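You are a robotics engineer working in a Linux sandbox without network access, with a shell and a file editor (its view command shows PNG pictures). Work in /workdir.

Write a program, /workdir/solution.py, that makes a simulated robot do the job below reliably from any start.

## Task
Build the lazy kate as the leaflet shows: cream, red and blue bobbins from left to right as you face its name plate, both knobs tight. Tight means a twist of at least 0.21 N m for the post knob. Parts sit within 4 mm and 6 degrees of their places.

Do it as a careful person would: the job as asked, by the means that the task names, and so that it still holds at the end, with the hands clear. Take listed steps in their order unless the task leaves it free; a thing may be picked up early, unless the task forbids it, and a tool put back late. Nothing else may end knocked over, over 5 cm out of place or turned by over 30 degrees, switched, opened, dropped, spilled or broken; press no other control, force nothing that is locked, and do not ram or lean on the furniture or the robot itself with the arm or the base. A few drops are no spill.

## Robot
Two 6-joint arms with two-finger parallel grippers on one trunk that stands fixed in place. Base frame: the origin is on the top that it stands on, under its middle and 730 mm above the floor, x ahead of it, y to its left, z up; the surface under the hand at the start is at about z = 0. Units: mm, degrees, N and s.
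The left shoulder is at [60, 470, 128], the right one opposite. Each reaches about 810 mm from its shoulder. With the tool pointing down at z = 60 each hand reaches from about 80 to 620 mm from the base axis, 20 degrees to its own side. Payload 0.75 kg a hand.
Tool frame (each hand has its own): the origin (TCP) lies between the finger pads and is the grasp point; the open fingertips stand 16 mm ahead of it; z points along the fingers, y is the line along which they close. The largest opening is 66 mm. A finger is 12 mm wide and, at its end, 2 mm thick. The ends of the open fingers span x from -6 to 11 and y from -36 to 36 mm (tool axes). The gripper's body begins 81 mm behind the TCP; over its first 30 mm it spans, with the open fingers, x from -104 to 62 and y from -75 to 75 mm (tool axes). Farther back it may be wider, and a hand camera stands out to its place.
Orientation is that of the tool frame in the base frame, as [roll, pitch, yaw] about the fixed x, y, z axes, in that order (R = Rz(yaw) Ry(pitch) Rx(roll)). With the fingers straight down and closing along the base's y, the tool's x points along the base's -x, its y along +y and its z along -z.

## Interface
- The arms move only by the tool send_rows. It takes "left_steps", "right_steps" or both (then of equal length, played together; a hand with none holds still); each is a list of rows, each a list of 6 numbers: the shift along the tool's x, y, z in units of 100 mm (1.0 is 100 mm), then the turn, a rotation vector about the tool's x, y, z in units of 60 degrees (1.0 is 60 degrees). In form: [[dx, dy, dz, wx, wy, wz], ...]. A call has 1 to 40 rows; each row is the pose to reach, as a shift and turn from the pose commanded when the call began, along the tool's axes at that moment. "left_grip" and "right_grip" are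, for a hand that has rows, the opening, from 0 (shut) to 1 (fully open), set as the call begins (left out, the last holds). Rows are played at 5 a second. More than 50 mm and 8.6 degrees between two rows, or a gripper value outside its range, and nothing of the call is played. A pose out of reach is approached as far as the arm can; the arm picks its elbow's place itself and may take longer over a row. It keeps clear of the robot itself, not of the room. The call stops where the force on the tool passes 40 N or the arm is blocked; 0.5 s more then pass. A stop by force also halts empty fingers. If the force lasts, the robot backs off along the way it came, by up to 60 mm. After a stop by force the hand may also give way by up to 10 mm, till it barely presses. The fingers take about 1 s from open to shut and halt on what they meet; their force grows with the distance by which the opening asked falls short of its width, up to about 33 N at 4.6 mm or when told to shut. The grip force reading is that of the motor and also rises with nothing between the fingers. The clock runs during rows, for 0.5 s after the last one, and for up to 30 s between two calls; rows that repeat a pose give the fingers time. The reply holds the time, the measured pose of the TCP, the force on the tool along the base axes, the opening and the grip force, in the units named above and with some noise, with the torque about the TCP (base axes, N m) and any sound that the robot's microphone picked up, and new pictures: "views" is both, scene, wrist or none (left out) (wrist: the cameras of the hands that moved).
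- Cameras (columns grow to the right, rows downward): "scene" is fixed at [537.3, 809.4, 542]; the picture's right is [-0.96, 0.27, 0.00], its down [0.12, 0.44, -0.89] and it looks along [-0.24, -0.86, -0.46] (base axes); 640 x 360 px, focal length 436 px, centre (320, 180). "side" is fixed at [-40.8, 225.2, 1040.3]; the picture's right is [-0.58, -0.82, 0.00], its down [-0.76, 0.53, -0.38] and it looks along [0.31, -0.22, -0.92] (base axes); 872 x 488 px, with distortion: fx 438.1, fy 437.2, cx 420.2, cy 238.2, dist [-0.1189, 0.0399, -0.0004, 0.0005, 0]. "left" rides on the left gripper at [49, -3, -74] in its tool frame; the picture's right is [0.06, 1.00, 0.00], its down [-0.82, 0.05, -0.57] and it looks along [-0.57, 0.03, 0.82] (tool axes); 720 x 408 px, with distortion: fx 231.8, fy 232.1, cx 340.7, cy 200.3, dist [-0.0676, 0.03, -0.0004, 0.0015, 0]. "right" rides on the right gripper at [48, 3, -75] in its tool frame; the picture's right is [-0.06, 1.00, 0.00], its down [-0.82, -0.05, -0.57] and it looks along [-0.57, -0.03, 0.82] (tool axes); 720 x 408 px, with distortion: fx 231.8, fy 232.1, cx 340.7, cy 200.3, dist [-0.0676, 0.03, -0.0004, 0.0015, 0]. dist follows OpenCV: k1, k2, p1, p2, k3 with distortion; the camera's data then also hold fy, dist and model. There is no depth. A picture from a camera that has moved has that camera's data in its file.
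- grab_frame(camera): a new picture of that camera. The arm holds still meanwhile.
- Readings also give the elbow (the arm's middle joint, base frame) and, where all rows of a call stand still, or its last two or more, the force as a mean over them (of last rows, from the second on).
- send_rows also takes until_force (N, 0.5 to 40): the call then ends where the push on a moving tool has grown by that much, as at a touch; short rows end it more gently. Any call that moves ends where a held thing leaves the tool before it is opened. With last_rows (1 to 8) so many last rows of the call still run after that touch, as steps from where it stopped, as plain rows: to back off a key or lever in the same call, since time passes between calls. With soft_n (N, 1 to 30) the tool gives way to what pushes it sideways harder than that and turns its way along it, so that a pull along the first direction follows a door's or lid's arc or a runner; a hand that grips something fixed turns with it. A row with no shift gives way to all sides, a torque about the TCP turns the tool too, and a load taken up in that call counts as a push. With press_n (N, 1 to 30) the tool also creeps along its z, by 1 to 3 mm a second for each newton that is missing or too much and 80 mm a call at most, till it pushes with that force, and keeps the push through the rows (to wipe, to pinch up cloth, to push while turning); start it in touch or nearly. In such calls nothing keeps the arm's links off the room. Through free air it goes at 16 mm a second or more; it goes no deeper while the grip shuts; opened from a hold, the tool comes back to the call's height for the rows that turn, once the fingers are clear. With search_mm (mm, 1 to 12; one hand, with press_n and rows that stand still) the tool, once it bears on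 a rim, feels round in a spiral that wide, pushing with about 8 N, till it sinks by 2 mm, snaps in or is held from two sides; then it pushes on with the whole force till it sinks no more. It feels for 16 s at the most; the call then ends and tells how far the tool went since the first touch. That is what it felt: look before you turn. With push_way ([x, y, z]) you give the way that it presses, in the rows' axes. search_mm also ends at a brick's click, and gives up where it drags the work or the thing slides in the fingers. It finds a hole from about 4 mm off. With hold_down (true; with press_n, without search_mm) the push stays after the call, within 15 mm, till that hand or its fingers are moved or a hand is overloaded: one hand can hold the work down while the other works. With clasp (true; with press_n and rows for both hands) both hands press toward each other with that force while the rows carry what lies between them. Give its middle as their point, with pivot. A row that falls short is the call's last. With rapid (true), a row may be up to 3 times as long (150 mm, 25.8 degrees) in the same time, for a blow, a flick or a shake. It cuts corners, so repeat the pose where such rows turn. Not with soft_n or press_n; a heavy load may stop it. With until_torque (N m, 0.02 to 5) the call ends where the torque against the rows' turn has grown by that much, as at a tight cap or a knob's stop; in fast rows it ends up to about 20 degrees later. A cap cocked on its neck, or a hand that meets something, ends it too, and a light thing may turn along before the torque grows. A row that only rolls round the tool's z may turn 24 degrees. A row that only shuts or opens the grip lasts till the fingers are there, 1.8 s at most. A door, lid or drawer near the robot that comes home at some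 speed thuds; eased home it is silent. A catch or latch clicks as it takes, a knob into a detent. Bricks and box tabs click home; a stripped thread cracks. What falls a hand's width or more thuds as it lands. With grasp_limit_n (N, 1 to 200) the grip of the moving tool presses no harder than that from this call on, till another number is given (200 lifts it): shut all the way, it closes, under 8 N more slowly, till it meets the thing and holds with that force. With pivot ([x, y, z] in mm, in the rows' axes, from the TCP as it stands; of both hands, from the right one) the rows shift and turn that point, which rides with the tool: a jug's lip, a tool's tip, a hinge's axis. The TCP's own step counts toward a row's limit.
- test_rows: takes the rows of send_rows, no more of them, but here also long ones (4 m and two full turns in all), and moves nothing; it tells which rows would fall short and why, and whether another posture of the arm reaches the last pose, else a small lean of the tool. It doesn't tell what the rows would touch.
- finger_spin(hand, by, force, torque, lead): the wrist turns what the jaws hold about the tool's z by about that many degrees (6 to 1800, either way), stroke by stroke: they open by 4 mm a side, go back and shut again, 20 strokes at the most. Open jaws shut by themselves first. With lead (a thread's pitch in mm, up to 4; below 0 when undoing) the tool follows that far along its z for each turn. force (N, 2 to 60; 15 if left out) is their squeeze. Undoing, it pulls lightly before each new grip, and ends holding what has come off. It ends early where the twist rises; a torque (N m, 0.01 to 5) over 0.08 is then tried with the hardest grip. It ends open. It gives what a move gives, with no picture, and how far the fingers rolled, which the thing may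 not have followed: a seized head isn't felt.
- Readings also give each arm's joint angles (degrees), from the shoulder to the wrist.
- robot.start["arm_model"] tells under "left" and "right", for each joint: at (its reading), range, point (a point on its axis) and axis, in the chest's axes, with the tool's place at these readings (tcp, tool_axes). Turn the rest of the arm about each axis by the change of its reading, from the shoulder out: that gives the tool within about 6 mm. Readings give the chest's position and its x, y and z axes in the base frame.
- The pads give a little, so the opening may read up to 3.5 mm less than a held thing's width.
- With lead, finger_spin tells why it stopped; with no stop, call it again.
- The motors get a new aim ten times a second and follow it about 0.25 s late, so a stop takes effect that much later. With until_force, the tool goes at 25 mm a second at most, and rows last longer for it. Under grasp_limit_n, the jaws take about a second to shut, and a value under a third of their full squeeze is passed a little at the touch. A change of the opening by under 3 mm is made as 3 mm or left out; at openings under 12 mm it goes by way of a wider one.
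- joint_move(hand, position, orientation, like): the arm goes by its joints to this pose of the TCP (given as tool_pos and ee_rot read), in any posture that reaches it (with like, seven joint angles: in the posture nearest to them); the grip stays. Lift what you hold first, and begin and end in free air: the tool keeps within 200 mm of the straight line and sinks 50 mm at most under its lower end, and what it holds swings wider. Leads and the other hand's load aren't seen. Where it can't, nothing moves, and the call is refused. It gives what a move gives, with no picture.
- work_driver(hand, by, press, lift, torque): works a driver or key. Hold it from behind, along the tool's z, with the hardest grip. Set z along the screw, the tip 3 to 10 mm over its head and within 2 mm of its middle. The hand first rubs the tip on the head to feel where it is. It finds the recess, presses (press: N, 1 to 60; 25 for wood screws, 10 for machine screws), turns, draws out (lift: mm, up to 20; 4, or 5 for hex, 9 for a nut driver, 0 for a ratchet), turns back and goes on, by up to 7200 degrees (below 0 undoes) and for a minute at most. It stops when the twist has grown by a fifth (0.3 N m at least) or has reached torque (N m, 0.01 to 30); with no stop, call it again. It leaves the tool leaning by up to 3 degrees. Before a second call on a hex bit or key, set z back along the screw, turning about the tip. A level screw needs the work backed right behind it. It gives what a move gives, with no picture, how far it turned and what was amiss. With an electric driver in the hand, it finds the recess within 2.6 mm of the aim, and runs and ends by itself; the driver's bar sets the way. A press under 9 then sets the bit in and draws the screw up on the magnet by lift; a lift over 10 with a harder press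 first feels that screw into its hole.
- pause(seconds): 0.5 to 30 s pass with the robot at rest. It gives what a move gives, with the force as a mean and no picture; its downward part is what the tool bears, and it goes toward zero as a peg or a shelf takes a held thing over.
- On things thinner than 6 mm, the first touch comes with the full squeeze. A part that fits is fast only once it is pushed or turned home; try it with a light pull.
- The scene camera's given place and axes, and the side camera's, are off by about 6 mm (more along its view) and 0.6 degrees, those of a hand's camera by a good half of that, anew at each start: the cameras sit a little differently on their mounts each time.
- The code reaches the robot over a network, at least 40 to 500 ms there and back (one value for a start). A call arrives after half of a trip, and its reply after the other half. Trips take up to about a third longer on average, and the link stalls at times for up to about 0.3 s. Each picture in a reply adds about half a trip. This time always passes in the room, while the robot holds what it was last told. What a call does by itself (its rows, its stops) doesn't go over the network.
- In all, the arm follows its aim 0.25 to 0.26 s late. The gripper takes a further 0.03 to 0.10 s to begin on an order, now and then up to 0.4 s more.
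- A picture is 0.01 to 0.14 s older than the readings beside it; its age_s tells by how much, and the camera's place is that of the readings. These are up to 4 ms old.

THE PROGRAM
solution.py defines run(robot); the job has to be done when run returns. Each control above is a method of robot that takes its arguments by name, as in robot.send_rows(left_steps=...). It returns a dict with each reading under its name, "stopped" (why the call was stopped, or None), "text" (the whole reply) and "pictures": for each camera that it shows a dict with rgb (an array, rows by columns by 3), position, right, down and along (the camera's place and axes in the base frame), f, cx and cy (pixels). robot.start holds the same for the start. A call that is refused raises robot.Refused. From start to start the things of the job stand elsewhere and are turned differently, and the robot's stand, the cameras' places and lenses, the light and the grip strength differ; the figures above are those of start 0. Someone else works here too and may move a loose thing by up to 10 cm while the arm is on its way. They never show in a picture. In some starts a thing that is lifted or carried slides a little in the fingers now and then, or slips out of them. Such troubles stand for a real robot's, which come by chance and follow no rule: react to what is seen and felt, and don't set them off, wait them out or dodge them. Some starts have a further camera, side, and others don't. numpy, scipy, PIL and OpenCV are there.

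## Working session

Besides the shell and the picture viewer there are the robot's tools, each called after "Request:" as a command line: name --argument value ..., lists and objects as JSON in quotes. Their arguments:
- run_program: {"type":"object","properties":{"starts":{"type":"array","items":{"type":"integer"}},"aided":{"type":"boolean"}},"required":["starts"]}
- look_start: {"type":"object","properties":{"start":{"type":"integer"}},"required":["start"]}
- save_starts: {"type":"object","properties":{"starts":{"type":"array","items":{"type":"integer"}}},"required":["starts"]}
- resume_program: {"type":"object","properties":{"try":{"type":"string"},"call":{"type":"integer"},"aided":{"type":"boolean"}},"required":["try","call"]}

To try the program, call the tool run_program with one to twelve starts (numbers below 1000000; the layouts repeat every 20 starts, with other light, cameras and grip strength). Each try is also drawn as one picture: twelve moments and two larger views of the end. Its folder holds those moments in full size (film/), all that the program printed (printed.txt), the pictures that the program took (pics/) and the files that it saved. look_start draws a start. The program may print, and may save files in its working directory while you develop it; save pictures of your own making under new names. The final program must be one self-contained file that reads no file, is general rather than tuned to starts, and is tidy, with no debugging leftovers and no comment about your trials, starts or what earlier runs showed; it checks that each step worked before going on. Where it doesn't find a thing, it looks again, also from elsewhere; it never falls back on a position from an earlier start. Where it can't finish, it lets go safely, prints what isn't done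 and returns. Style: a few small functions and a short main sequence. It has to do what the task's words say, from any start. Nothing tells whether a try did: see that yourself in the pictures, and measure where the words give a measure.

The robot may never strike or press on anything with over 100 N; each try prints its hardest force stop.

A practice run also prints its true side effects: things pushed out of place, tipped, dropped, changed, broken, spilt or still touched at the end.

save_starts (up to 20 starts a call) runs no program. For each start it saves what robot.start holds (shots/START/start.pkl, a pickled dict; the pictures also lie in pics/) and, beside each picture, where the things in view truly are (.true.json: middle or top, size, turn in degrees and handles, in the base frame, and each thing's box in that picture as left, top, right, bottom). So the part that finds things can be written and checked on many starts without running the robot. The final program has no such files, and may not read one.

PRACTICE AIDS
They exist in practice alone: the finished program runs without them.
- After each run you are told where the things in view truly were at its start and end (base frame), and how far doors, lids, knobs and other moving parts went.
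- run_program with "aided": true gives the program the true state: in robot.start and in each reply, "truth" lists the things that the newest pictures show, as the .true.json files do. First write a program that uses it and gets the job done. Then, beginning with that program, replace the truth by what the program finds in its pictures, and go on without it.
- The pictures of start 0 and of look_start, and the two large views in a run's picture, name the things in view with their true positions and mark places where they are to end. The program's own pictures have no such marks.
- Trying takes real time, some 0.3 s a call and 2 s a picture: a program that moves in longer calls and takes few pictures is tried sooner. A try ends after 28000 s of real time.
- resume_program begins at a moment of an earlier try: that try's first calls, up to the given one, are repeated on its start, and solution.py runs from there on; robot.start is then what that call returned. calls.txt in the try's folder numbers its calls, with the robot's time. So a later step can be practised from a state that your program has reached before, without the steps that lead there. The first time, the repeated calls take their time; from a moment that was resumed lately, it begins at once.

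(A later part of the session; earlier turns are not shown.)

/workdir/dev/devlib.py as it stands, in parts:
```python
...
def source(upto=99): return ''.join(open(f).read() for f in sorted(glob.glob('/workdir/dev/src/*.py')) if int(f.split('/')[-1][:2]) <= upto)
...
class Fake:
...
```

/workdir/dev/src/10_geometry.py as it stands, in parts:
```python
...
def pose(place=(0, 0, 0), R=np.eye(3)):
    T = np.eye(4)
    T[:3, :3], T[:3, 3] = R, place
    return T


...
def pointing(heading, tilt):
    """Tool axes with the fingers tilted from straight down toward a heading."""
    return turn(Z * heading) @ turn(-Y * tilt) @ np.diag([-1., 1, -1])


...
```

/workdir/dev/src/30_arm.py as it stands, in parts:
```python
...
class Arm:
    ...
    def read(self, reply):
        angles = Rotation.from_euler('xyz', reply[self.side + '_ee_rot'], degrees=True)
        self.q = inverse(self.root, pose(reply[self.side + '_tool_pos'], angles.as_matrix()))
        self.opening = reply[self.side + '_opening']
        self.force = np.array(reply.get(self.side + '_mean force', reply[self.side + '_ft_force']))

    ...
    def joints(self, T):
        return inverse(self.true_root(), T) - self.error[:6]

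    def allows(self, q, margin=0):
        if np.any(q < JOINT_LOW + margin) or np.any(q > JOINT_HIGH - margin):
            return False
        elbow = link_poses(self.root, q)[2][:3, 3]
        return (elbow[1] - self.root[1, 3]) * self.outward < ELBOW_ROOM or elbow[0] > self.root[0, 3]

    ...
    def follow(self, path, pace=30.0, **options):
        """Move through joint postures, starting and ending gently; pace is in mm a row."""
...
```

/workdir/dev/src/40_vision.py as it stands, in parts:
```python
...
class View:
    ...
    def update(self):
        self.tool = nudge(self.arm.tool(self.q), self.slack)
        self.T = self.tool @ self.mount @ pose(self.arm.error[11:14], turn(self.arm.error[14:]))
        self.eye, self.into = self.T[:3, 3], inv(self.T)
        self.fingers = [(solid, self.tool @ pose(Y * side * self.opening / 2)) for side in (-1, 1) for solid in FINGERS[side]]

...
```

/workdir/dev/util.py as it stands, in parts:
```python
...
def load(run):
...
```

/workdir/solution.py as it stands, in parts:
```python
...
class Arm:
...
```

```bash
cd /workdir; cat dev/src/20_kit.py dev/src/30_arm.py
```

```text
# ---------------------------------------------------------------- the kit

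BOARD_TOP, BASE_TOP = 9.0, 42.0
ROD_HOLES, POST_HOLES = (72, 0, -72), (132, -132)
ROD_STANDS = [(60, y) for y in (-225, -285, -345)]
POST_STANDS = [(-110, y) for y in (230, -230)]
BASE_ON_BOARD = pose((-30, 0, 0))


def make_board():
    solids = [box((-165, 165), (-440, 440), (8.4, BOARD_TOP), 'green', 5)]
    solids += [block(28, (BOARD_TOP, 37), 'wood', at) for at in ROD_STANDS]
    solids += [block(34, (BOARD_TOP, 33), 'wood', at) for at in POST_STANDS]
    return Thing('board', solids)


def make_base():
    holes = [hole(8.4, y, BASE_TOP) for y in ROD_HOLES] + [hole(15, y, BASE_TOP, square=True) for y in POST_HOLES]
    return Thing('base', [box((-55, 55), (-155, 155), (17, BASE_TOP), 'wood')], holes)


def make_part(kind, colour=None):
    """A loose part, with its origin in its middle and z along its holes."""
    if kind == 'rod':
        return Thing(kind, [turned([(5, -77), (8, -75), (8, 75), (5, 77)], 'steel', 16)])
    if kind == 'whorl':
        return Thing(kind, [turned([(35.5, -5), (35.5, 5)], 'brown')], [hole(10, 0, 5 * s, s) for s in (1, -1)])
    if kind == 'bobbin':
        flanges = [turned([(55.5, 43 * s), (55.5, 46 * s)], 'wood') for s in (1, -1)]
        return Thing(kind, flanges + [turned([(52, -43), (52, 43)], colour)], [hole(10, 0, 46 * s, s) for s in (1, -1)])
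    if kind == 'post':
        return Thing(kind, [block(21.6, (-57.5, 52.5), 'wood'), block(14.5, (-79.5, -57.5), 'wood'),
                            turned([(8, 52.5), (8, 79)], 'steel', 16)])
    if kind == 'rail':
        holes = [hole(10.2 if y in ROD_HOLES else 9.3, y, 7 * s, s) for y in ROD_HOLES + POST_HOLES for s in (1, -1)]
        return Thing(kind, [box((-13, 13), (-150, 150), (-7, 7), 'brown')], holes)
    return Thing(kind, [turned([(27, -9), (27, 9)], 'black')])


# ---------------------------------------------------------------- the arms

UPPER_ARM, FOREARM, HAND = np.array([60., 0, 300]), 300.0, 199.7
JOINT_AXES = (Z, Y, Y, X, Y, X)
JOINT_LOW = np.array([-170, -70, 22, -110, 14, -168])
JOINT_HIGH = np.array([170, 66, 168, 110, 119, 168])
WRIST_TO_TOOL = pose(X * HAND, turn(Y * 90))
ELBOW_ROOM = 70     # how far an elbow may swing outward of its shoulder: a wall may stand there
MAX_OPENING = 66.0


def finger_solids(side):
    tip = [(x, side * y, 16) for x in (-0.8, 9.2) for y in (0, 1.7)]
    root = [(x, side * y, -30) for x in (-17, 18) for y in (0, 22)]
    return [Solid(tip + root, 'black', 1.5), box((-24, 28), (0, side * 36), (-81, -30), step=4)]


FINGERS = {side: finger_solids(side) for side in (-1, 1)}
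GRIPPER = [box((-32, 32), (-75, 75), (-111, -81), step=4), box((-104, -30), (-25, 25), (-150, -81), step=4),
           box((30, 62), (-20, 20), (-111, -76), step=4), box((-32, 32), (-36, 36), (-225, -111), step=5)]
UPPER_LINK = box((-30, 75), (-35, 35), (0, 325), step=8)
FORE_LINK = box((0, 300), (-35, 35), (-30, 30), step=8)
ARM_FOOT = [turned([(215, -128), (215, -106)], step=5), turned([(140, -106), (140, 35)], step=5)]


def hand_solids(T, opening):
    fingers = [(solid, T @ pose(Y * side * opening / 2)) for side in (-1, 1) for solid in FINGERS[side]]
    return fingers + [(solid, T) for solid in GRIPPER]


def link_poses(root, q):
    """The frames after each of the six joints."""
    frames = [root]
    for offset, axis, angle in zip((0 * X, 0 * X, UPPER_ARM, X * FOREARM, 0 * X, 0 * X), JOINT_AXES, q - [0, 0, 90, 0, 0, 0]):
        frames.append(frames[-1] @ pose(offset, turn(axis * angle)))
    return frames[1:]


def forward(root, q):
    return link_poses(root, q)[-1] @ WRIST_TO_TOOL


def inverse(root, T):
    """Joint angles for a tool pose, elbow up; an arm that is too short is given stretched."""
    W = inv(root) @ T @ inv(WRIST_TO_TOOL)
    x, y, z = W[:3, 3]
    reach, upper = norm(W[:3, 3]), norm(UPPER_ARM)
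    rise = np.arcsin(z / reach)
    up = (rise + np.arccos(np.clip((upper ** 2 + reach ** 2 - FOREARM ** 2) / (2 * upper * reach), -1, 1))) / RAD
    fore = (rise - np.arccos(np.clip((FOREARM ** 2 + reach ** 2 - upper ** 2) / (2 * FOREARM * reach), -1, 1))) / RAD
    waist, shoulder = np.arctan2(y, x) / RAD, np.arctan2(UPPER_ARM[2], UPPER_ARM[0]) / RAD - up
    M = (turn(Z * waist) @ turn(-Y * fore)).T @ W[:3, :3]
    wrist = np.arctan2(M[1, 0], -M[2, 0]), np.arccos(np.clip(M[0, 0], -1, 1)), np.arctan2(M[0, 1], M[0, 2])
    return np.r_[waist, shoulder, 90 - shoulder - fore, np.array(wrist) / RAD]


class Arm:
    """One arm.  Joint angles are as read; tool poses are true ones, by the calibration."""

    # joint offsets, the arm's foot (shift, tilt), the camera's mount (shift, turn)
    ERROR_SPREAD = np.array([2, 2, 2, 4, 4, 5] + [8, 8, 4, 0.7, 0.7] + [5, 5, 7, 0.5, 0.5, 0.5])

    def __init__(self, robot, side):
        self.robot, self.side = robot, side
        self.root = pose(np.add(robot.start['arm_model'][side]['point'][1], robot.start['chest position']))
        self.outward = np.sign(self.root[1, 3])
        self.error = np.zeros(17)
        self.green = None
        self.load, self.grip = None, None
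        self.read(robot.start)
        self.aim, self.play = self.q.copy(), np.zeros(6)

    def read(self, reply):
        angles = Rotation.from_euler('xyz', reply[self.side + '_ee_rot'], degrees=True)
        self.q = inverse(self.root, pose(reply[self.side + '_tool_pos'], angles.as_matrix()))
        self.opening = reply[self.side + '_opening']
        self.force = np.array(reply.get(self.side + '_mean force', reply[self.side + '_ft_force']))

    def true_root(self):
        return nudge(self.root, np.r_[self.error[6:11], 0])

    def links(self, q):
        return link_poses(self.true_root(), q + self.error[:6])

    def tool(self, q=None):
        return self.links(self.q if q is None else q)[-1] @ WRIST_TO_TOOL

    def joints(self, T):
        return inverse(self.true_root(), T) - self.error[:6]

    def allows(self, q, margin=0):
        if np.any(q < JOINT_LOW + margin) or np.any(q > JOINT_HIGH - margin):
            return False
        elbow = link_poses(self.root, q)[2][:3, 3]
        return (elbow[1] - self.root[1, 3]) * self.outward < ELBOW_ROOM or elbow[0] > self.root[0, 3]

    def solids(self, q=None, opening=None):
        q = self.q if q is None else q
        links = self.links(q)
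        hand = hand_solids(links[-1] @ WRIST_TO_TOOL, self.opening if opening is None else opening)
        return hand + [(FORE_LINK, links[2]), (UPPER_LINK, links[1])]

    def friction(self):
        """Half the angle by which each joint's aim can change before the joint follows."""
        lever = norm(self.tool()[:2, 3] - self.root[:2, 3])
        return np.array([0.12, 0.1 + lever / 1000, 0.4, 0.15, 0.15, 0.15])

    def send(self, aims, opening=None, **options):
        """Play joint aims as rows of one call."""
        start, before = inv(forward(self.root, self.aim)), self.q
        steps = [start @ forward(self.root, q) for q in aims]
        options[self.side + '_steps'] = [np.r_[S[:3, 3] / 100, turn_of(S[:3, :3]) / 60].tolist() for S in steps]
        if opening is not None:
            options[self.side + '_grip'] = float(np.clip(opening / MAX_OPENING, 0, 1))
        reply = self.robot.send_rows(**options)
        self.read(reply)
        moved = self.q - before
        self.play = np.clip(self.play + (aims[-1] - self.aim - moved) / self.friction(), -1, 1)
        self.play = np.where(np.abs(moved) > 0.25, np.sign(moved), self.play)
        self.aim = np.array(aims[-1])
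        if reply['stopped']:
            self.aim, self.play = self.q.copy(), np.zeros(6)
        return reply

    def aim_for(self, q, way=None):
        """The aim that brings the joints to rest at q, in spite of their friction."""
        way = q - self.q if way is None else way
        play = np.where(np.abs(way) > 0.06, np.sign(way), self.play)
        return self.aim + q - self.q + (play - self.play) * self.friction()

    def follow(self, path, pace=30.0, **options):
        """Move through joint postures, starting and ending gently; pace is in mm a row."""
        path = [self.q] + list(path)
        tools = [forward(self.root, q) for q in path]
        legs = [max(norm(gap(B, A)[:3]) / pace, norm(gap(B, A)[3:]) / 6, np.abs(b - a).max() / 6, 1e-6)
                for A, B, a, b in zip(tools, tools[1:], path, path[1:])]
        marks = np.r_[0, np.cumsum(legs)]
        count = int(np.ceil(marks[-1])) + (2 if marks[-1] > 1 else 0)
        speeds = np.minimum(np.minimum(np.arange(1, count + 1), np.arange(count, 0, -1)) / 2.5, 1)
        times = np.cumsum(speeds) / speeds.sum() * marks[-1]
        end = self.aim_for(path[-1], path[-1] - path[-2]) - path[-1]
        aims = [np.array([np.interp(t, marks, column) for column in np.transpose(path)]) + end for t in times]
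        while len(aims) > 20:
            reply = self.send(aims[:18], **{k: v for k, v in options.items() if k != 'views'})
            if reply['stopped']:
                return reply
            aims = aims[18:]
        return self.send(aims + aims[-1:], **options)

    def straight(self, T, start=None):
        """Joint postures along the straight way to T."""
        start = self.tool() if start is None else start
        step = gap(T, start)
        count = int(max(norm(step[:3]) / 12, norm(step[3:]) / 4)) + 1
        return [self.joints(nudge(start, step * (k + 1) / count)) for k in range(count)]

    def move(self, T, pace=15.0, **options):
        path = self.straight(T)
        if not all(self.allows(q, -5) for q in path):
            raise Trouble('the %s arm cannot move there in a straight line' % self.side)
        return self.follow(path, pace, **options)

    def settle(self, T, within=0.7, tries=4):
        """Correct the pose until the tool rests at T."""
        for _ in range(tries):
            miss = gap(T, self.tool())
            if norm(miss[:3]) < within and norm(miss[3:]) < 0.6:
                break
            self.send([self.aim_for(self.joints(T))] * 2)
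```

```bash
cd /workdir; cat dev/src/40_vision.py; cat dev/util.py dev/devlib.py dev/base0.py dev/t1.py
```

```text
# ---------------------------------------------------------------- seeing

# Middle and spread of log(R/G), log(B/G) and log(G), measured from the board's green.
COLOURS = {
    'green': ((0, 0, -0.05), (0.06, 0.07, 0.35)), 'table': ((0.25, -0.16, 0.7), (0.05, 0.05, 0.25)),
    'wood': ((0.36, -0.31, 0.35), (0.08, 0.11, 0.5)), 'brown': ((0.47, -0.18, -0.35), (0.09, 0.08, 0.35)),
    'black': ((0.17, 0.05, -0.7), (0.07, 0.09, 0.4)), 'steel': ((0.18, -0.05, 0.1), (0.11, 0.13, 0.6)),
    'cream': ((0.24, -0.10, 0.3), (0.05, 0.06, 0.3)), 'red': ((1.05, -0.3, -0.85), (0.25, 0.25, 0.5)),
    'blue': ((-0.25, 0.4, -0.4), (0.2, 0.15, 0.5))}
LINEAR = ((np.arange(256) / 255) ** 2.2).astype(np.float32)


def tones(rgb):
    logs = np.log(cv2.GaussianBlur(rgb.astype(np.float32), (0, 0), 0.7) + 4)
    return np.dstack([logs[..., 0] - logs[..., 1], logs[..., 2] - logs[..., 1], logs[..., 1]])


def board_green(pictures):
    """The tone of the board in one camera: the greenest large cluster of middling brightness."""
    t = np.vstack([tones(picture['rgb'])[:150:3, ::3].reshape(-1, 3) for picture in pictures])
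    t = t[(t[:, 0] < 0.1) & (t[:, 1] < 0.1) & (t[:, 2] > 3.8) & (t[:, 2] < 5.2)]
    if len(t) < 200:
        raise Trouble('the kit board is not in sight')
    return np.median(t[t[:, 0] < np.percentile(t[:, 0], 10) + 0.06], axis=0)


def likeness(tone, colour):
    middle, spread = COLOURS[colour]
    return np.exp(-0.5 * (((tone - np.float32(middle)) / np.float32(spread)) ** 2).sum(-1) / 2)


def sample(image, pixels):
    flat = np.float32(pixels).reshape(-1, 2)
    padded = np.resize(flat, (len(flat) // 256 + 1, 256, 2))
    values = cv2.remap(image, padded, None, cv2.INTER_LINEAR, borderMode=cv2.BORDER_REPLICATE)
    return values.reshape((-1,) + image.shape[2:])[:len(flat)].reshape(pixels.shape[:-1] + image.shape[2:])


class View:
    """A picture of a hand camera with the pose that the camera truly had."""

    SLACK_SPREAD = np.array([0.4] * 3 + [0.06] * 3)

    def __init__(self, arm, picture, in_sight=()):
        self.arm, self.q, self.opening, self.in_sight = arm, arm.q, arm.opening, list(in_sight)
        self.rgb = picture['rgb']
        axes = Rotation.from_matrix(np.c_[picture['right'], picture['down'], picture['along']]).as_matrix()
        self.mount = inv(forward(arm.root, arm.q)) @ pose(picture['position'], axes)
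        self.focal = np.array([picture['f'], picture.get('fy', picture['f'])])
        self.centre = np.array([picture['cx'], picture['cy']]) - 0.5
        self.dist = np.array(picture.get('dist', np.zeros(5)), float)
        self.light = cv2.GaussianBlur(LINEAR[self.rgb], (0, 0), 0.6)
        self.tone = tones(self.rgb) - arm.green
        self.slack = np.zeros(6)
        self.update()

    def update(self):
        self.tool = nudge(self.arm.tool(self.q), self.slack)
        self.T = self.tool @ self.mount @ pose(self.arm.error[11:14], turn(self.arm.error[14:]))
        self.eye, self.into = self.T[:3, 3], inv(self.T)
        self.fingers = [(solid, self.tool @ pose(Y * side * self.opening / 2)) for side in (-1, 1) for solid in FINGERS[side]]

    def project(self, points):
        local = apply(self.into, points)
        x, y = np.moveaxis(np.clip(local[..., :2] / np.maximum(local[..., 2:], 1e-3), -3, 3), -1, 0)
        k1, k2, p1, p2, k3 = self.dist
        r2 = x * x + y * y
        grow = 1 + r2 * (k1 + r2 * (k2 + r2 * k3))
        bent = x * grow + 2 * p1 * x * y + p2 * (r2 + 2 * x * x), y * grow + p1 * (r2 + 2 * y * y) + 2 * p2 * x * y
        return np.stack(bent, -1) * self.focal + self.centre

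    def frames(self, points, border=4):
        pixels = self.project(points)
        inside = (pixels > border).all(-1) & (pixels < np.array(self.rgb.shape[1::-1]) - border).all(-1)
        return inside & (apply(self.into, points)[..., 2] > 10)

    def sees(self, points, things, own_fingers=False):
        """Which points are in the picture and hidden by nothing known."""
        seen = self.frames(points)
        blockers = [(solid, T, 0.4) for thing in things for solid, T in thing.placed()]
        blockers += [(solid, T, -2.0) for solid, T in self.in_sight]
        blockers += [(solid, T, 0.4 if own_fingers else -1.2) for solid, T in self.fingers]
        rays = points - self.eye
        rays /= norm(rays, axis=1)[:, None]
        for solid, T, slack in blockers:
            toward = apply(T, solid.middle) - self.eye
            near = np.flatnonzero(seen & (toward @ toward - np.maximum(rays @ toward, 0) ** 2 < (solid.radius + 3) ** 2))
            if len(near):
                back = inv(T)
                seen[near] = ~solid.hides(apply(back, self.eye), apply(back, points[near]), slack)
        return seen

    def outline(self, thing, things, own_fingers=False):
        """Indices of the thing's edge rows that show as outlines or holes, a few pixels apart."""
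        edges = thing.edges
        toward = apply(inv(thing.T), self.eye) - edges[:, :3]
        toward /= norm(toward, axis=1)[:, None]
        first, second = (toward * edges[:, 6:9]).sum(1), (toward * edges[:, 9:12]).sum(1)
        mouth = (edges[:, 6:9] == edges[:, 9:12]).all(1)
        rows = np.flatnonzero(((first * second < 0) | (mouth & (first > 0.4))) & (thing.colours != ''))
        cells = (self.project(apply(thing.T, edges[rows, :3])) / 3).round() @ [1, 4096]
        rows = rows[np.unique(cells, return_index=True)[1]]
        return rows[self.sees(apply(thing.T, edges[rows, :3]), things, own_fingers)]

    def match(self, thing, rows, reach):
        """Search across these edges.  Gives points, pixels per mm across, offsets and trust."""
        points = apply(thing.T, thing.edges[rows, :3])
        pixels = self.project(points)
        slopes = np.stack([self.project(points + 0.1 * axis) - pixels for axis in (X, Y, Z)], -1) / 0.1
        along = np.einsum('nij,nj->ni', slopes, thing.edges[rows, 3:6] @ thing.T[:3, :3].T)
        along /= norm(along, axis=1)[:, None] + 1e-9
        across = along[:, ::-1] * [1, -1]
        inward = np.einsum('ni,nij,nj->n', across, slopes, thing.edges[rows, 12:] @ thing.T[:3, :3].T)
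        across *= np.where(inward > 0, -1, 1)[:, None]
        steps = np.arange(-reach - 2.5, reach + 2.6, 0.5)
        lines = pixels[:, None] + steps[:, None] * across[:, None]
        light = sum(sample(self.light, lines + k * along[:, None]) for k in (-1, 0, 1)) / 3
        tone, own = sample(self.tone, lines), np.zeros(lines.shape[:2])
        for colour in set(thing.colours[rows]):
            own[thing.colours[rows] == colour] = likeness(tone[thing.colours[rows] == colour], colour)
        step = norm(light[:, 4:] - light[:, :-4], axis=2)[:, 2:-2]
        left, top, right = step[:, :-2], step[:, 1:-1], step[:, 2:]
        contrast = top / (norm(light[:, 7:-3] + light[:, 3:-7], axis=2) + 0.02)
        inside, outside = own[:, 1:-9], own[:, 9:-1]
        trust = ((top >= left) & (top > right)) * np.minimum(contrast / 0.15, 1) ** 2 * inside * (1 - 0.7 * outside)
        best = (trust * np.exp(-0.5 * (steps[5:-5] / reach) ** 2)).argmax(1)
        pick = np.arange(len(rows)), best
        peak = 0.25 * (left - right)[pick] / np.minimum((left - 2 * top + right)[pick], -1e-9)
        return points, np.einsum('ni,nij->nj', across, slopes), steps[5:-5][best] + np.clip(peak, -0.5, 0.5), trust[pick]


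def twist(points, slopes, about):
    """Pixels across each edge per mm and degree of a nudge about a point."""
    return np.c_[slopes, np.cross(points - about, slopes) * RAD]


def error_slopes(view, points, slopes, on_hand):
    """Pixels across each edge per unit of the arm's calibration."""
    arm, axes = view.arm, view.T[:3, :3]
    camera = twist(points, slopes, view.eye)
    joints = [twist(points, slopes, link[:3, 3])[:, 3:] @ (link[:3, :3] @ axis) for link, axis in zip(arm.links(view.q), JOINT_AXES)]
    body = np.c_[np.transpose(joints), twist(points, slopes, arm.root[:3, 3])[:, :5]] * (not on_hand)
    return -np.c_[body, camera[:, :3] @ axes, camera[:, 3:] @ axes]


def adjust(views, things, spreads, reaches, guides=(), arms=()):
    """Fit poses to the edges in the views.

    spreads maps each thing to be fitted to how far it may be off (six numbers, as a nudge); guides
    are fixed things that steady the views; arms are calibrated along; all things may hide edges.
    """
    starts = {thing: thing.T for thing in spreads}
    items = list(spreads) + list(arms) + list(views)
    spread = [np.array(s, float) for s in spreads.values()] + [Arm.ERROR_SPREAD] * len(arms) + [View.SLACK_SPREAD] * len(views)
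    ends = np.cumsum([len(s) for s in spread])
    slot = {item: slice(end - len(s), end) for item, s, end in zip(items, spread, ends)}
    stiffness = 1 / np.concatenate(spread) ** 2
    for reach in reaches:
        blocks = []
        for view in views:
            tips = [Thing('finger', [solid], T=T) for solid, T in view.fingers[::2]] if view.arm in arms else []
            for thing in list(spreads) + list(guides) + tips:
                rows = view.outline(thing, things, thing in tips)
                if thing in tips:
                    rows = rows[thing.edges[rows, 2] > -12]
                if not len(rows):
                    continue
                points, slopes, offsets, trust = view.match(thing, rows, reach)
                A = np.zeros((len(rows), ends[-1]))
                if thing in spreads:
                    A[:, slot[thing]] = twist(points, slopes, thing.T[:3, 3])
                if thing not in tips:
                    A[:, slot[view]] = -twist(points, slopes, view.tool[:3, 3])
                if view.arm in arms:
                    A[:, slot[view.arm]] = error_slopes(view, points, slopes, thing in tips)
                blocks.append((A, offsets, trust))
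        if not blocks:
            return
        A, offsets, trust = (np.concatenate(column) for column in zip(*blocks))
        now = np.concatenate([gap(thing.T, starts[thing]) for thing in spreads] + [a.error for a in arms] + [v.slack for v in views])
        change = np.zeros(len(now))
        for width in (0.7, 0.5, 0.35, 0.3):
            weights = trust / (1 + ((offsets - A @ change) / (width * reach)) ** 2) ** 2 * (3 / reach) ** 2
            change = np.linalg.solve((A.T * weights) @ A + np.diag(stiffness), A.T @ (weights * offsets) - stiffness * now)
        for thing in spreads:
            thing.T = nudge(thing.T, change[slot[thing]])
        for arm in arms:
            arm.error = arm.error + change[slot[arm]]
        for view in views:
            view.slack = view.slack + change[slot[view]]
            view.update()


def support(views, thing, things):
    """The share of the thing's outline that the views confirm, and how much outline they show."""
    found = [view.match(thing, rows, 2)[2:] for view in views if len(rows := view.outline(thing, things))]
    if not found:
        return 0.0, 0
    offsets, trust = (np.concatenate(column) for column in zip(*found))
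    return float(np.mean((np.abs(offsets) < 1.3) & (trust > 0.12))), len(offsets)


# The table as a grid, seen from above.
CELL = 4.0
GRID = np.stack(np.meshgrid(np.arange(0, 640, CELL), np.arange(-680, 681, CELL), indexing='ij'), -1)


def colour_map(views, colour, height, things):
    """For each cell at this height: how much the views that see it show this colour, and their number."""
    points = np.c_[GRID.reshape(-1, 2), np.full(GRID[..., 0].size, height)]
    total, count = np.zeros(len(points)), np.zeros(len(points))
    for view in views:
        near = np.flatnonzero(norm(points[:, :2] - view.eye[:2], axis=1) < 1.6 * (view.eye[2] - height) + 60)
        near = near[view.sees(points[near], things)]
        total[near] += likeness(sample(view.tone, view.project(points[near])), colour)
        count[near] += 1
    return (total / np.maximum(count, 1)).reshape(GRID.shape[:2]), count.reshape(GRID.shape[:2])


def best_rectangle(score, half_size, headings):
    """The pose of the rectangle that covers the most score."""
    reach = int(norm(half_size) / CELL) + 1
    offsets = np.stack(np.mgrid[-reach:reach + 1, -reach:reach + 1], -1) * CELL
    found = []
    for heading in headings:
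        kernel = (np.abs(offsets @ turn(Z * heading)[:2, :2]) < half_size).all(-1)
        sums = cv2.filter2D(np.float32(score), -1, np.float32(kernel), borderType=cv2.BORDER_CONSTANT)
        found.append((sums.max(), heading, tuple(GRID.reshape(-1, 2)[sums.argmax()])))
    _, heading, (x, y) = max(found)
    return pose((x, y, 0), turn(Z * heading))


def on_table(shift, heading):
    """The spread of a thing that stands flat."""
    return [shift, shift, 1e-3, 1e-3, 1e-3, heading]


def calibrate(views, arms, board, base):
    """Find the board and the base, and with them the errors of both arms and their cameras."""
    green, count = colour_map(views, 'green', BOARD_TOP, [])
    table, _ = colour_map(views, 'table', BOARD_TOP, [])
    board.T = best_rectangle(green - table, (165, 440), range(-30, 31, 2))
    base.T = board.T @ BASE_ON_BOARD
    both = [board, base]
    adjust(views, both, {board: on_table(20, 3)}, (45, 35, 25, 18, 12, 8), arms=arms)
    wood, count = colour_map(views, 'wood', BASE_TOP, [])
    green, _ = colour_map(views, 'green', BASE_TOP, [])
    table, _ = colour_map(views, 'table', BASE_TOP, [])
    base.T = best_rectangle(wood - green - table, (55, 155), range(-45, 46, 3))
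    adjust(views, both, {board: on_table(20, 3), base: on_table(20, 5)}, (12, 8, 6, 4, 3, 2, 2), arms=arms)
    return min(support(views, thing, both)[0] for thing in both)


import pickle, glob, json, os, re, cv2, numpy as np
def load(run):
    d = run if run.startswith('/') else '/workdir/runs/' + run
    L = pickle.load(open(d + '/log.pkl', 'rb'))
    js = {}
    for f in sorted(glob.glob(d + '/pics/*.json')):
        if 'true' in f: continue
        j = json.load(open(f)); cam = f.split('_')[-1][:-5]
        js.setdefault((cam, tuple(j['position']), j.get('age_s')), []).append(f[:-5] + '.png')
    for n, kw, r in L:
        for c, p in (r.get('pictures') or {}).items():
            k = (c, tuple(np.round(p['position'], 1)), p.get('age_s'))
            if js.get(k): p['file'] = js[k].pop(0)
    return L
def rgb(p): return cv2.imread(p['file'])[:, :, ::-1].copy()
def sheet(ims, cols, path='/tmp/a.png', scale=1):
    ims = [cv2.resize(i, None, fx=scale, fy=scale, interpolation=cv2.INTER_AREA if scale < 1 else cv2.INTER_CUBIC) if scale != 1 else i for i in ims]
    h, w = max(i.shape[0] for i in ims), max(i.shape[1] for i in ims)
    ims = [np.pad(i, ((0, h - i.shape[0]), (0, w - i.shape[1]), (0, 0))) for i in ims]
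    while len(ims) % cols: ims.append(ims[0] * 0)
    cv2.imwrite(path, np.vstack([np.hstack(ims[i:i + cols]) for i in range(0, len(ims), cols)])[:, :, ::-1])
import glob, pickle, json, numpy as np, cv2, sys
np.set_printoptions(precision=2, suppress=True, linewidth=200)
from util import *
def source(upto=99): return ''.join(open(f).read() for f in sorted(glob.glob('/workdir/dev/src/*.py')) if int(f.split('/')[-1][:2]) <= upto)
def truth(s):
    T = {}
    for f in glob.glob(f'/workdir/shots/{s % 20}/pics/*.true.json'):
        for t in json.load(open(f))['things']: T[(t['name'], tuple(t['centre']))] = t
    return list(T.values())
class Fake:
    def __init__(s, start): s.start = start
def draw(view, things, scale=1, blockers=None, extra=()):
    im = cv2.resize(view.rgb, None, fx=scale, fy=scale, interpolation=cv2.INTER_CUBIC)
    def dots(P, col):
        for u in view.project(P):
            x, y = ((u + .5) * scale - .5).round().astype(int); im[max(y, 0):y + 1 + (scale > 1), max(x, 0):x + 2] = col
    for b in things:
        rows = view.outline(b, things if blockers is None else blockers)
        dots(b.edges[rows, :3] @ b.T[:3, :3].T + b.T[:3, 3], (255, 0, 255))
    for sol, T in extra:
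        P = sol.edges[:, :3] @ T[:3, :3].T + T[:3, 3]; dots(P[view.frames(P)], (0, 255, 255))
    return im
import numpy as np, pickle, cv2
from scipy.spatial.transform import Rotation as Rot
np.set_printoptions(precision=2, suppress=True, linewidth=200)
def rpy(a): return Rot.from_euler('xyz', a, degrees=True).as_matrix()
def rv(w): return Rot.from_rotvec(w, degrees=True).as_matrix()
def vr(R): return Rot.from_matrix(R).as_rotvec(degrees=True)
def ori(az=0, tilt=0):
    return rv([0, 0, az]) @ rv([0, -tilt, 0]) @ np.diag([-1., 1, -1])
SH = {'left': np.array([60, 470, 128.]), 'right': np.array([60, -470, 128.])}
def ik(side, p, R):
    w = p - 199.7 * R[:, 2] - SH[side]
    a = np.arctan2(w[1], w[0]); d = np.linalg.norm(w)
    if d > 600: return None
    el = np.arcsin(w[2] / d)
    up = el + np.arccos((305.9**2 + d*d - 300**2) / (2*305.9*d))
    fo = el - np.arccos((300**2 + d*d - 305.9**2) / (2*300*d))
    F = rv([0, 0, np.degrees(a)]) @ rv([0, -np.degrees(fo), 0])
    M = F.T @ R @ np.array([[0, 0, -1.], [0, 1, 0], [1, 0, 0]])
    e = Rot.from_matrix(M).as_euler('XYX', degrees=True)
    q1 = 90 - 11.31 - np.degrees(up)
    return np.array([np.degrees(a), q1, 90 - q1 - np.degrees(fo), e[0], e[1], e[2]])

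class Log:
    def __init__(s, robot):
        s._r = robot; s.start = robot.start; s.Refused = robot.Refused; s.log = [('start', {}, s._strip(robot.start))]
    def _strip(s, r):
        r = dict(r)
        if r.get('pictures'):
            r['pictures'] = {c: {k: v for k, v in p.items() if k != 'rgb'} for c, p in r['pictures'].items()}
        return r
    def __getattr__(s, n):
        f = getattr(s._r, n)
        def g(**kw):
            r = f(**kw); s.log.append((n, kw, s._strip(r))); return r
        return g
    def note(s, **kw): s.log[-1][2].setdefault('note', {}).update(kw)
    def save(s): pickle.dump(s.log, open('log.pkl', 'wb'))

class Arm:
    def __init__(s, robot, name):
        s.robot, s.n = robot, name
        s.p = np.array(robot.start[name + '_tool_pos'], float); s.R = rpy(robot.start[name + '_ee_rot'])
    def go(s, p, R=None, step=30, hold=2, say=True, grip=None, **kw):
        p = np.array(p, float); R = s.R if R is None else R
        q = ik(s.n, p, R)
        if q is None or q[4] > 124:
            print('unreachable', s.n, p, q); return None
        d = s.R.T @ (p - s.p); w = vr(s.R.T @ R)
        n = int(max(1, np.ceil(np.linalg.norm(d) / step), np.ceil(np.linalg.norm(w) / 7)))
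        rows = [list(np.r_[d * k / n / 100, w * k / n / 60]) for k in range(1, n + 1)]
        rows += [rows[-1]] * hold
        if grip is not None: kw[s.n + '_grip'] = grip
        r = s.robot.send_rows(**{s.n + '_steps': rows}, **kw)
        s.p, s.R = p, R
        s.robot.note(side=s.n, p=p, R=R)
        if say: print(s.n, 'cmd', p, 'err', r[s.n + '_tool_pos'] - p, vr(rpy(r[s.n + '_ee_rot']) @ R.T), 'F', r.get(s.n + '_mean force'), r['stopped'])
        return r
def run(robot):
    robot = Log(robot)
    try: main(robot)
    finally: robot.save()
from devlib import *
import time
exec(source(40))
for run in ('004_start2', '004_start10'):
    L = load(run); robot = Fake(L[0][2]); arms = [Arm(robot, s) for s in ('left', 'right')]; views = []
    for a in arms:
        R = [r for n, kw, r in L[1:] if a.side in (r.get('pictures') or {})][:24:3]
        pics = [dict(r['pictures'][a.side], rgb=rgb(r['pictures'][a.side])) for r in R]
        a.green = board_green(pics); print(a.green)
        for r, p in zip(R, pics): a.read(r); views.append(View(a, p))
    board, base = make_board(), make_base(); t = time.time()
    print(calibrate(views, arms, board, base), time.time() - t, board.T[:3, 3], gap(base.T, board.T))
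    for a in arms: print(a.error)
    print(np.std([v.slack for v in views], 0))
sheet([draw(v, [board, base], extra=v.fingers) for v in (views[1], views[9])], 2)
```

View /workdir/start0/pics/000_scene.png

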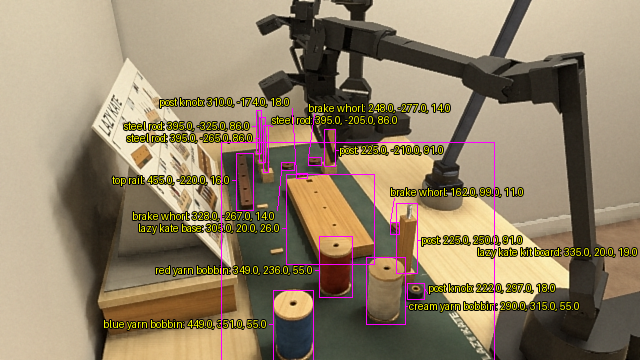

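View /workdir/start0/pics/000_side.png

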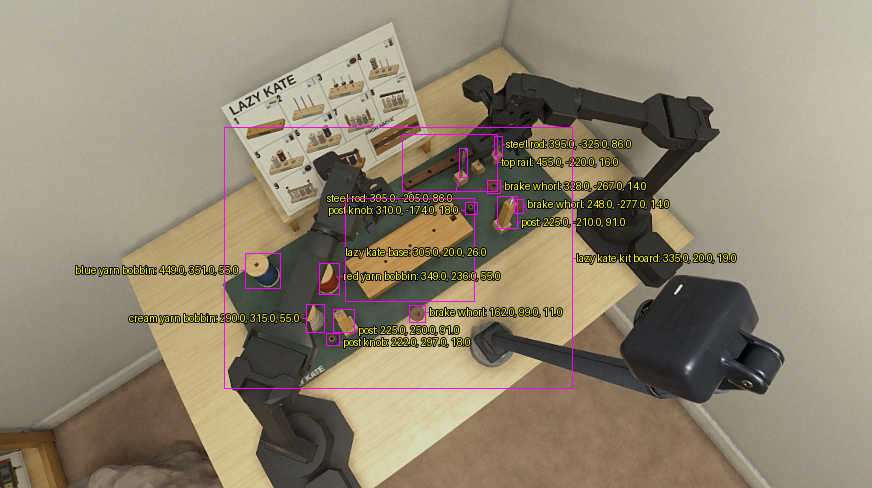

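```bash
cd /workdir; cat dev/e1.py; python3 -c "
import json,glob
f=glob.glob('shots/0/pics/*side.true.json')[0]
for t in json.load(open(f))['things']: print(t)
"; ls runs/004_start2; ls pics | head
```

```text
def main(robot):
    L, R = Arm(robot, 'left'), Arm(robot, 'right')
    rng = np.random.default_rng(1)
    for A, B, sg in ((L, R, 1), (R, L, -1)):
        B.go([250, -sg * 330, 280], ori(sg * 30, 0))
        A.go([280, sg * 150, 260], ori(0, 0))
        n = 0
        while n < 26:
            az = rng.uniform(-110, 20) * sg; t = rng.uniform(-15, 50); z = rng.uniform(215, 260)
            Rr = ori(az, t)
            look = ori(az, t + 15)[:, 2]
            p = np.array([305, 20 + sg * rng.uniform(-30, 100), 42]) - look * (z - 42) / -look[2]
            q = ik(A.n, p, Rr)
            if q is None or q[4] > 120 or q[4] < 25 or abs(q[3]) > 70 or p[0] < 170 or p[0] > 400 or abs(p[1]) > 380: continue
            A.go(p, Rr, views='wrist'); n += 1
        # small steps
        p0 = np.array([305, 20 + sg * 60, 230.]); R0 = ori(-sg * 60, 15)
        A.go(p0 + [0, 0, 30], R0); A.go(p0, R0, views='wrist')
        for ax in range(3):
            for d in (1, 2, 3, 4, 6, 8, 7, 6, 5, 4, 2, 0):
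                A.go(p0 + np.eye(3)[ax] * d, R0, views='wrist' if d in (8, 0) else 'none')
        for ax in range(3):
            for d in (6, 0, -6, 0):
                A.go(p0, rv(np.eye(3)[ax] * d) @ R0, views='wrist' if d == 0 else 'none')
        for g in (0.7, 0.4, 0.12, 0, 1):
            A.go(p0, R0, grip=g, hold=6, views='wrist')
        A.go([280, sg * 150, 280], ori(0, 0))
{'name': 'steel rod', 'centre': [395.0, -205.0, 86.0], 'size': [8.0, 8.0, 154.0], 'yaw': -90.0, 'tilt': 0, 'foot_top_z': [9.0, 163.0], 'box': [459, 148, 467, 177]}
{'name': 'brake whorl', 'centre': [162.0, 99.0, 11.0], 'size': [36.0, 34.0, 10.0], 'yaw': -91.0, 'tilt': 22, 'foot_top_z': [0.0, 22.0], 'box': [409, 305, 425, 322]}
{'name': 'cream yarn bobbin', 'centre': [290.0, 315.0, 55.0], 'size': [55.0, 55.0, 92.0], 'yaw': -90.0, 'tilt': 0, 'foot_top_z': [9.0, 101.0], 'box': [306, 304, 324, 332]}
{'name': 'steel rod', 'centre': [395.0, -265.0, 86.0], 'size': [8.0, 8.0, 154.0], 'yaw': -90.0, 'tilt': 0, 'foot_top_z': [9.0, 163.0]}
{'name': 'brake whorl', 'centre': [248.0, -277.0, 14.0], 'size': [36.0, 34.0, 10.0], 'yaw': 130.0, 'tilt': 0, 'foot_top_z': [9.0, 19.0], 'box': [514, 199, 523, 213]}
{'name': 'red yarn bobbin', 'centre': [349.0, 236.0, 55.0], 'size': [55.0, 55.0, 92.0], 'yaw': -9.0, 'tilt': 0, 'foot_top_z': [9.0, 101.0], 'box': [319, 263, 339, 294]}
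{'name': 'steel rod', 'centre': [395.0, -325.0, 86.0], 'size': [8.0, 8.0, 154.0], 'yaw': -90.0, 'tilt': 0, 'foot_top_z': [9.0, 163.0], 'box': [494, 136, 502, 156]}
{'name': 'brake whorl', 'centre': [328.0, -267.0, 14.0], 'size': [36.0, 34.0, 10.0], 'yaw': 55.0, 'tilt': 0, 'foot_top_z': [9.0, 19.0], 'box': [487, 180, 500, 193]}
{'name': 'blue yarn bobbin', 'centre': [449.0, 351.0, 55.0], 'size': [55.0, 55.0, 92.0], 'yaw': 61.0, 'tilt': 0, 'foot_top_z': [9.0, 101.0], 'box': [245, 253, 280, 288]}
{'name': 'post', 'centre': [225.0, 250.0, 91.0], 'size': [22.0, 22.0, 159.0], 'yaw': -90.0, 'tilt': 0, 'foot_top_z': [11.0, 170.0], 'box': [333, 309, 354, 332]}
{'name': 'post', 'centre': [225.0, -210.0, 91.0], 'size': [22.0, 22.0, 159.0], 'yaw': -90.0, 'tilt': 0, 'foot_top_z': [11.0, 170.0], 'box': [497, 196, 517, 228]}
{'name': 'top rail', 'centre': [455.0, -220.0, 16.0], 'size': [300.0, 26.0, 14.0], 'yaw': -94.0, 'tilt': 0, 'foot_top_z': [9.0, 23.0], 'box': [402, 134, 497, 191]}
{'name': 'post knob', 'centre': [222.0, 297.0, 18.0], 'size': [28.0, 28.0, 18.0], 'yaw': -78.0, 'tilt': 0, 'foot_top_z': [9.0, 27.0], 'box': [326, 333, 339, 345]}
{'name': 'post knob', 'centre': [310.0, -174.0, 18.0], 'size': [28.0, 28.0, 18.0], 'yaw': -113.0, 'tilt': 0, 'foot_top_z': [9.0, 27.0], 'box': [465, 202, 477, 214]}
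{'name': 'lazy kate base', 'centre': [305.0, 20.0, 26.0], 'size': [310.0, 110.0, 33.0], 'yaw': -90.0, 'tilt': 0, 'foot_top_z': [9.0, 42.0], 'box': [345, 198, 474, 301]}
{'name': 'lazy kate kit board', 'centre': [335.0, 20.0, 19.0], 'size': [880.0, 330.0, 37.0], 'yaw': -90.0, 'tilt': 0, 'foot_top_z': [0.0, 37.0], 'box': [224, 127, 572, 388]}
calls.txt
film
film.png
log.pkl
pics
printed.txt
solution.py
```

```bash
cd /workdir/dev; cat > logwrap.py <<'EOF'


# ---------------------------------------------------------------- DEV
import pickle, time, traceback
np.set_printoptions(precision=2, suppress=True, linewidth=200)
class Log:
    def __init__(s, robot):
        s._r = robot; s.start = robot.start; s.Refused = robot.Refused; s.log = [('start', {}, s._strip(robot.start))]
    def _strip(s, r):
        r = dict(r)
        if r.get('pictures'):
            r['pictures'] = {c: {k: v for k, v in p.items() if k != 'rgb'} for c, p in r['pictures'].items()}
        return r
    def __getattr__(s, n):
        f = getattr(s._r, n)
        def g(**kw):
            r = f(**kw); s.log.append((n, kw, s._strip(r))); return r
        return g
    def note(s, **kw): s.log[-1][2].setdefault('note', {}).update(kw)
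    def save(s): pickle.dump(s.log, open('log.pkl', 'wb'))
def run(robot):
    robot = Log(robot)
    try: main(robot)
    except Exception: print(traceback.format_exc()[-1500:])
    finally: robot.save()
EOF
cat > build.py <<'EOF'
import sys
from devlib import source
upto = int(sys.argv[2]) if len(sys.argv) > 2 else 99
open('/workdir/solution.py', 'w').write(source(upto) + open('/workdir/dev/logwrap.py').read() + open('/workdir/dev/' + sys.argv[1]).read())
EOF
cat > e2.py <<'EOF'
SURVEY = [(260,330,270,0,-20),(300,340,260,0,5),(380,320,260,-10,22),(380,130,260,20,22),(300,100,250,20,5),(220,130,250,20,-12),(290,200,250,85,5),(330,120,250,60,35),(300,300,250,-60,0)]
def spot(arm, x, y, z, h, t): return pose((x, y * arm.outward, z), pointing(-h * arm.outward, t))
def main(robot):
    arms = [Arm(robot, s) for s in ('left', 'right')]
    for a in arms: a.follow([a.joints(spot(a, 250, 330, 290, 0, 0))])
    for a in arms:
        for s in SURVEY:
            q = a.joints(spot(a, *s))
            if not a.allows(q): print('no', s, q); continue
            r = a.follow([q], views='wrist')
            robot.note(goal=q)
            if r['stopped']: print(r['stopped'])
        a.follow([a.joints(spot(a, 250, 330, 290, 0, 0))])
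EOF
cat > /tmp/c.py <<'EOF'
import sys; sys.path.insert(0,'/workdir/dev')
from devlib import *
exec(source(40)); exec(open('/workdir/dev/e2.py').read())
L = load('004_start2'); robot = Fake(L[0][2]); a = Arm(robot,'left')
for s in SURVEY:
    q = a.joints(spot(a,*s)); print(s, q, a.allows(q))
print(L[0][2]['arm_model']['left'])
EOF
python3 /tmp/c.py; python3 build.py e2.py 40
```

```text
(260, 330, 270, 0, -20) [-27.59 -10.63  96.11  -9.84 112.1  -29.89] True
(300, 340, 260, 0, 5) [-30.32 -18.98 103.7    2.52  90.97 -30.19] True
(380, 320, 260, -10, 22) [-33.52 -12.12  99.99  15.4   76.29 -45.1 ] True
(380, 130, 260, 20, 22) [-51.56   8.38  76.07  11.62  76.82 -32.35] True
(300, 100, 250, 20, 5) [-58.45  13.98  67.54   3.12  94.55 -38.1 ] True
(220, 130, 250, 20, -12) [-60.68   9.37  74.69  -8.06 104.95 -42.15] True
(290, 200, 250, 85, 5) [-47.9   -3.55  90.16  -3.01  89.39  37.03] True
(330, 120, 250, 60, 35) [-49.72  -5.75  99.39  -7.46  52.04  13.06] True
(300, 300, 250, -60, 0) [-35.34 -12.31  99.31  -0.    93.   -95.34] True
{'at': [51.79, 15.56, 0.0, 68.7, -0.02, 96.66, 51.43], 'range': [[-175.0, 175.0], [-104.0, 70.0], [0.0, 0.0], [2.0, 178.0], [-175.0, 175.0], [-105.0, 126.0], [-175.0, 175.0]], 'point': [[60.0, 470.0, -48.0], [60.0, 470.0, 0.0], [60.0, 470.0, 0.0], [145.3, 361.7, 273.1], [268.4, 205.3, 293.0], [329.9, 127.1, 303.0], [328.9, 128.5, 198.3]], 'axis': [[0.0, 0.0, -1.0], [0.7857, 0.6186, 0.0], [0.0, 0.0, 0.0], [0.7857, 0.6186, 0.0], [-0.6155, 0.7818, -0.0999], [0.7857, 0.6186, 0.0004], [0.0098, -0.013, 0.9999]], 'slides': [False, False, False, False, False, False, False], 'tcp': [328.1, 129.7, 103.3], 'tool_axes': [[-0.9999, 0.0054, 0.009], [0.0055, 0.9999, 0.013], [-0.009, 0.013, -0.9999]]}
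```

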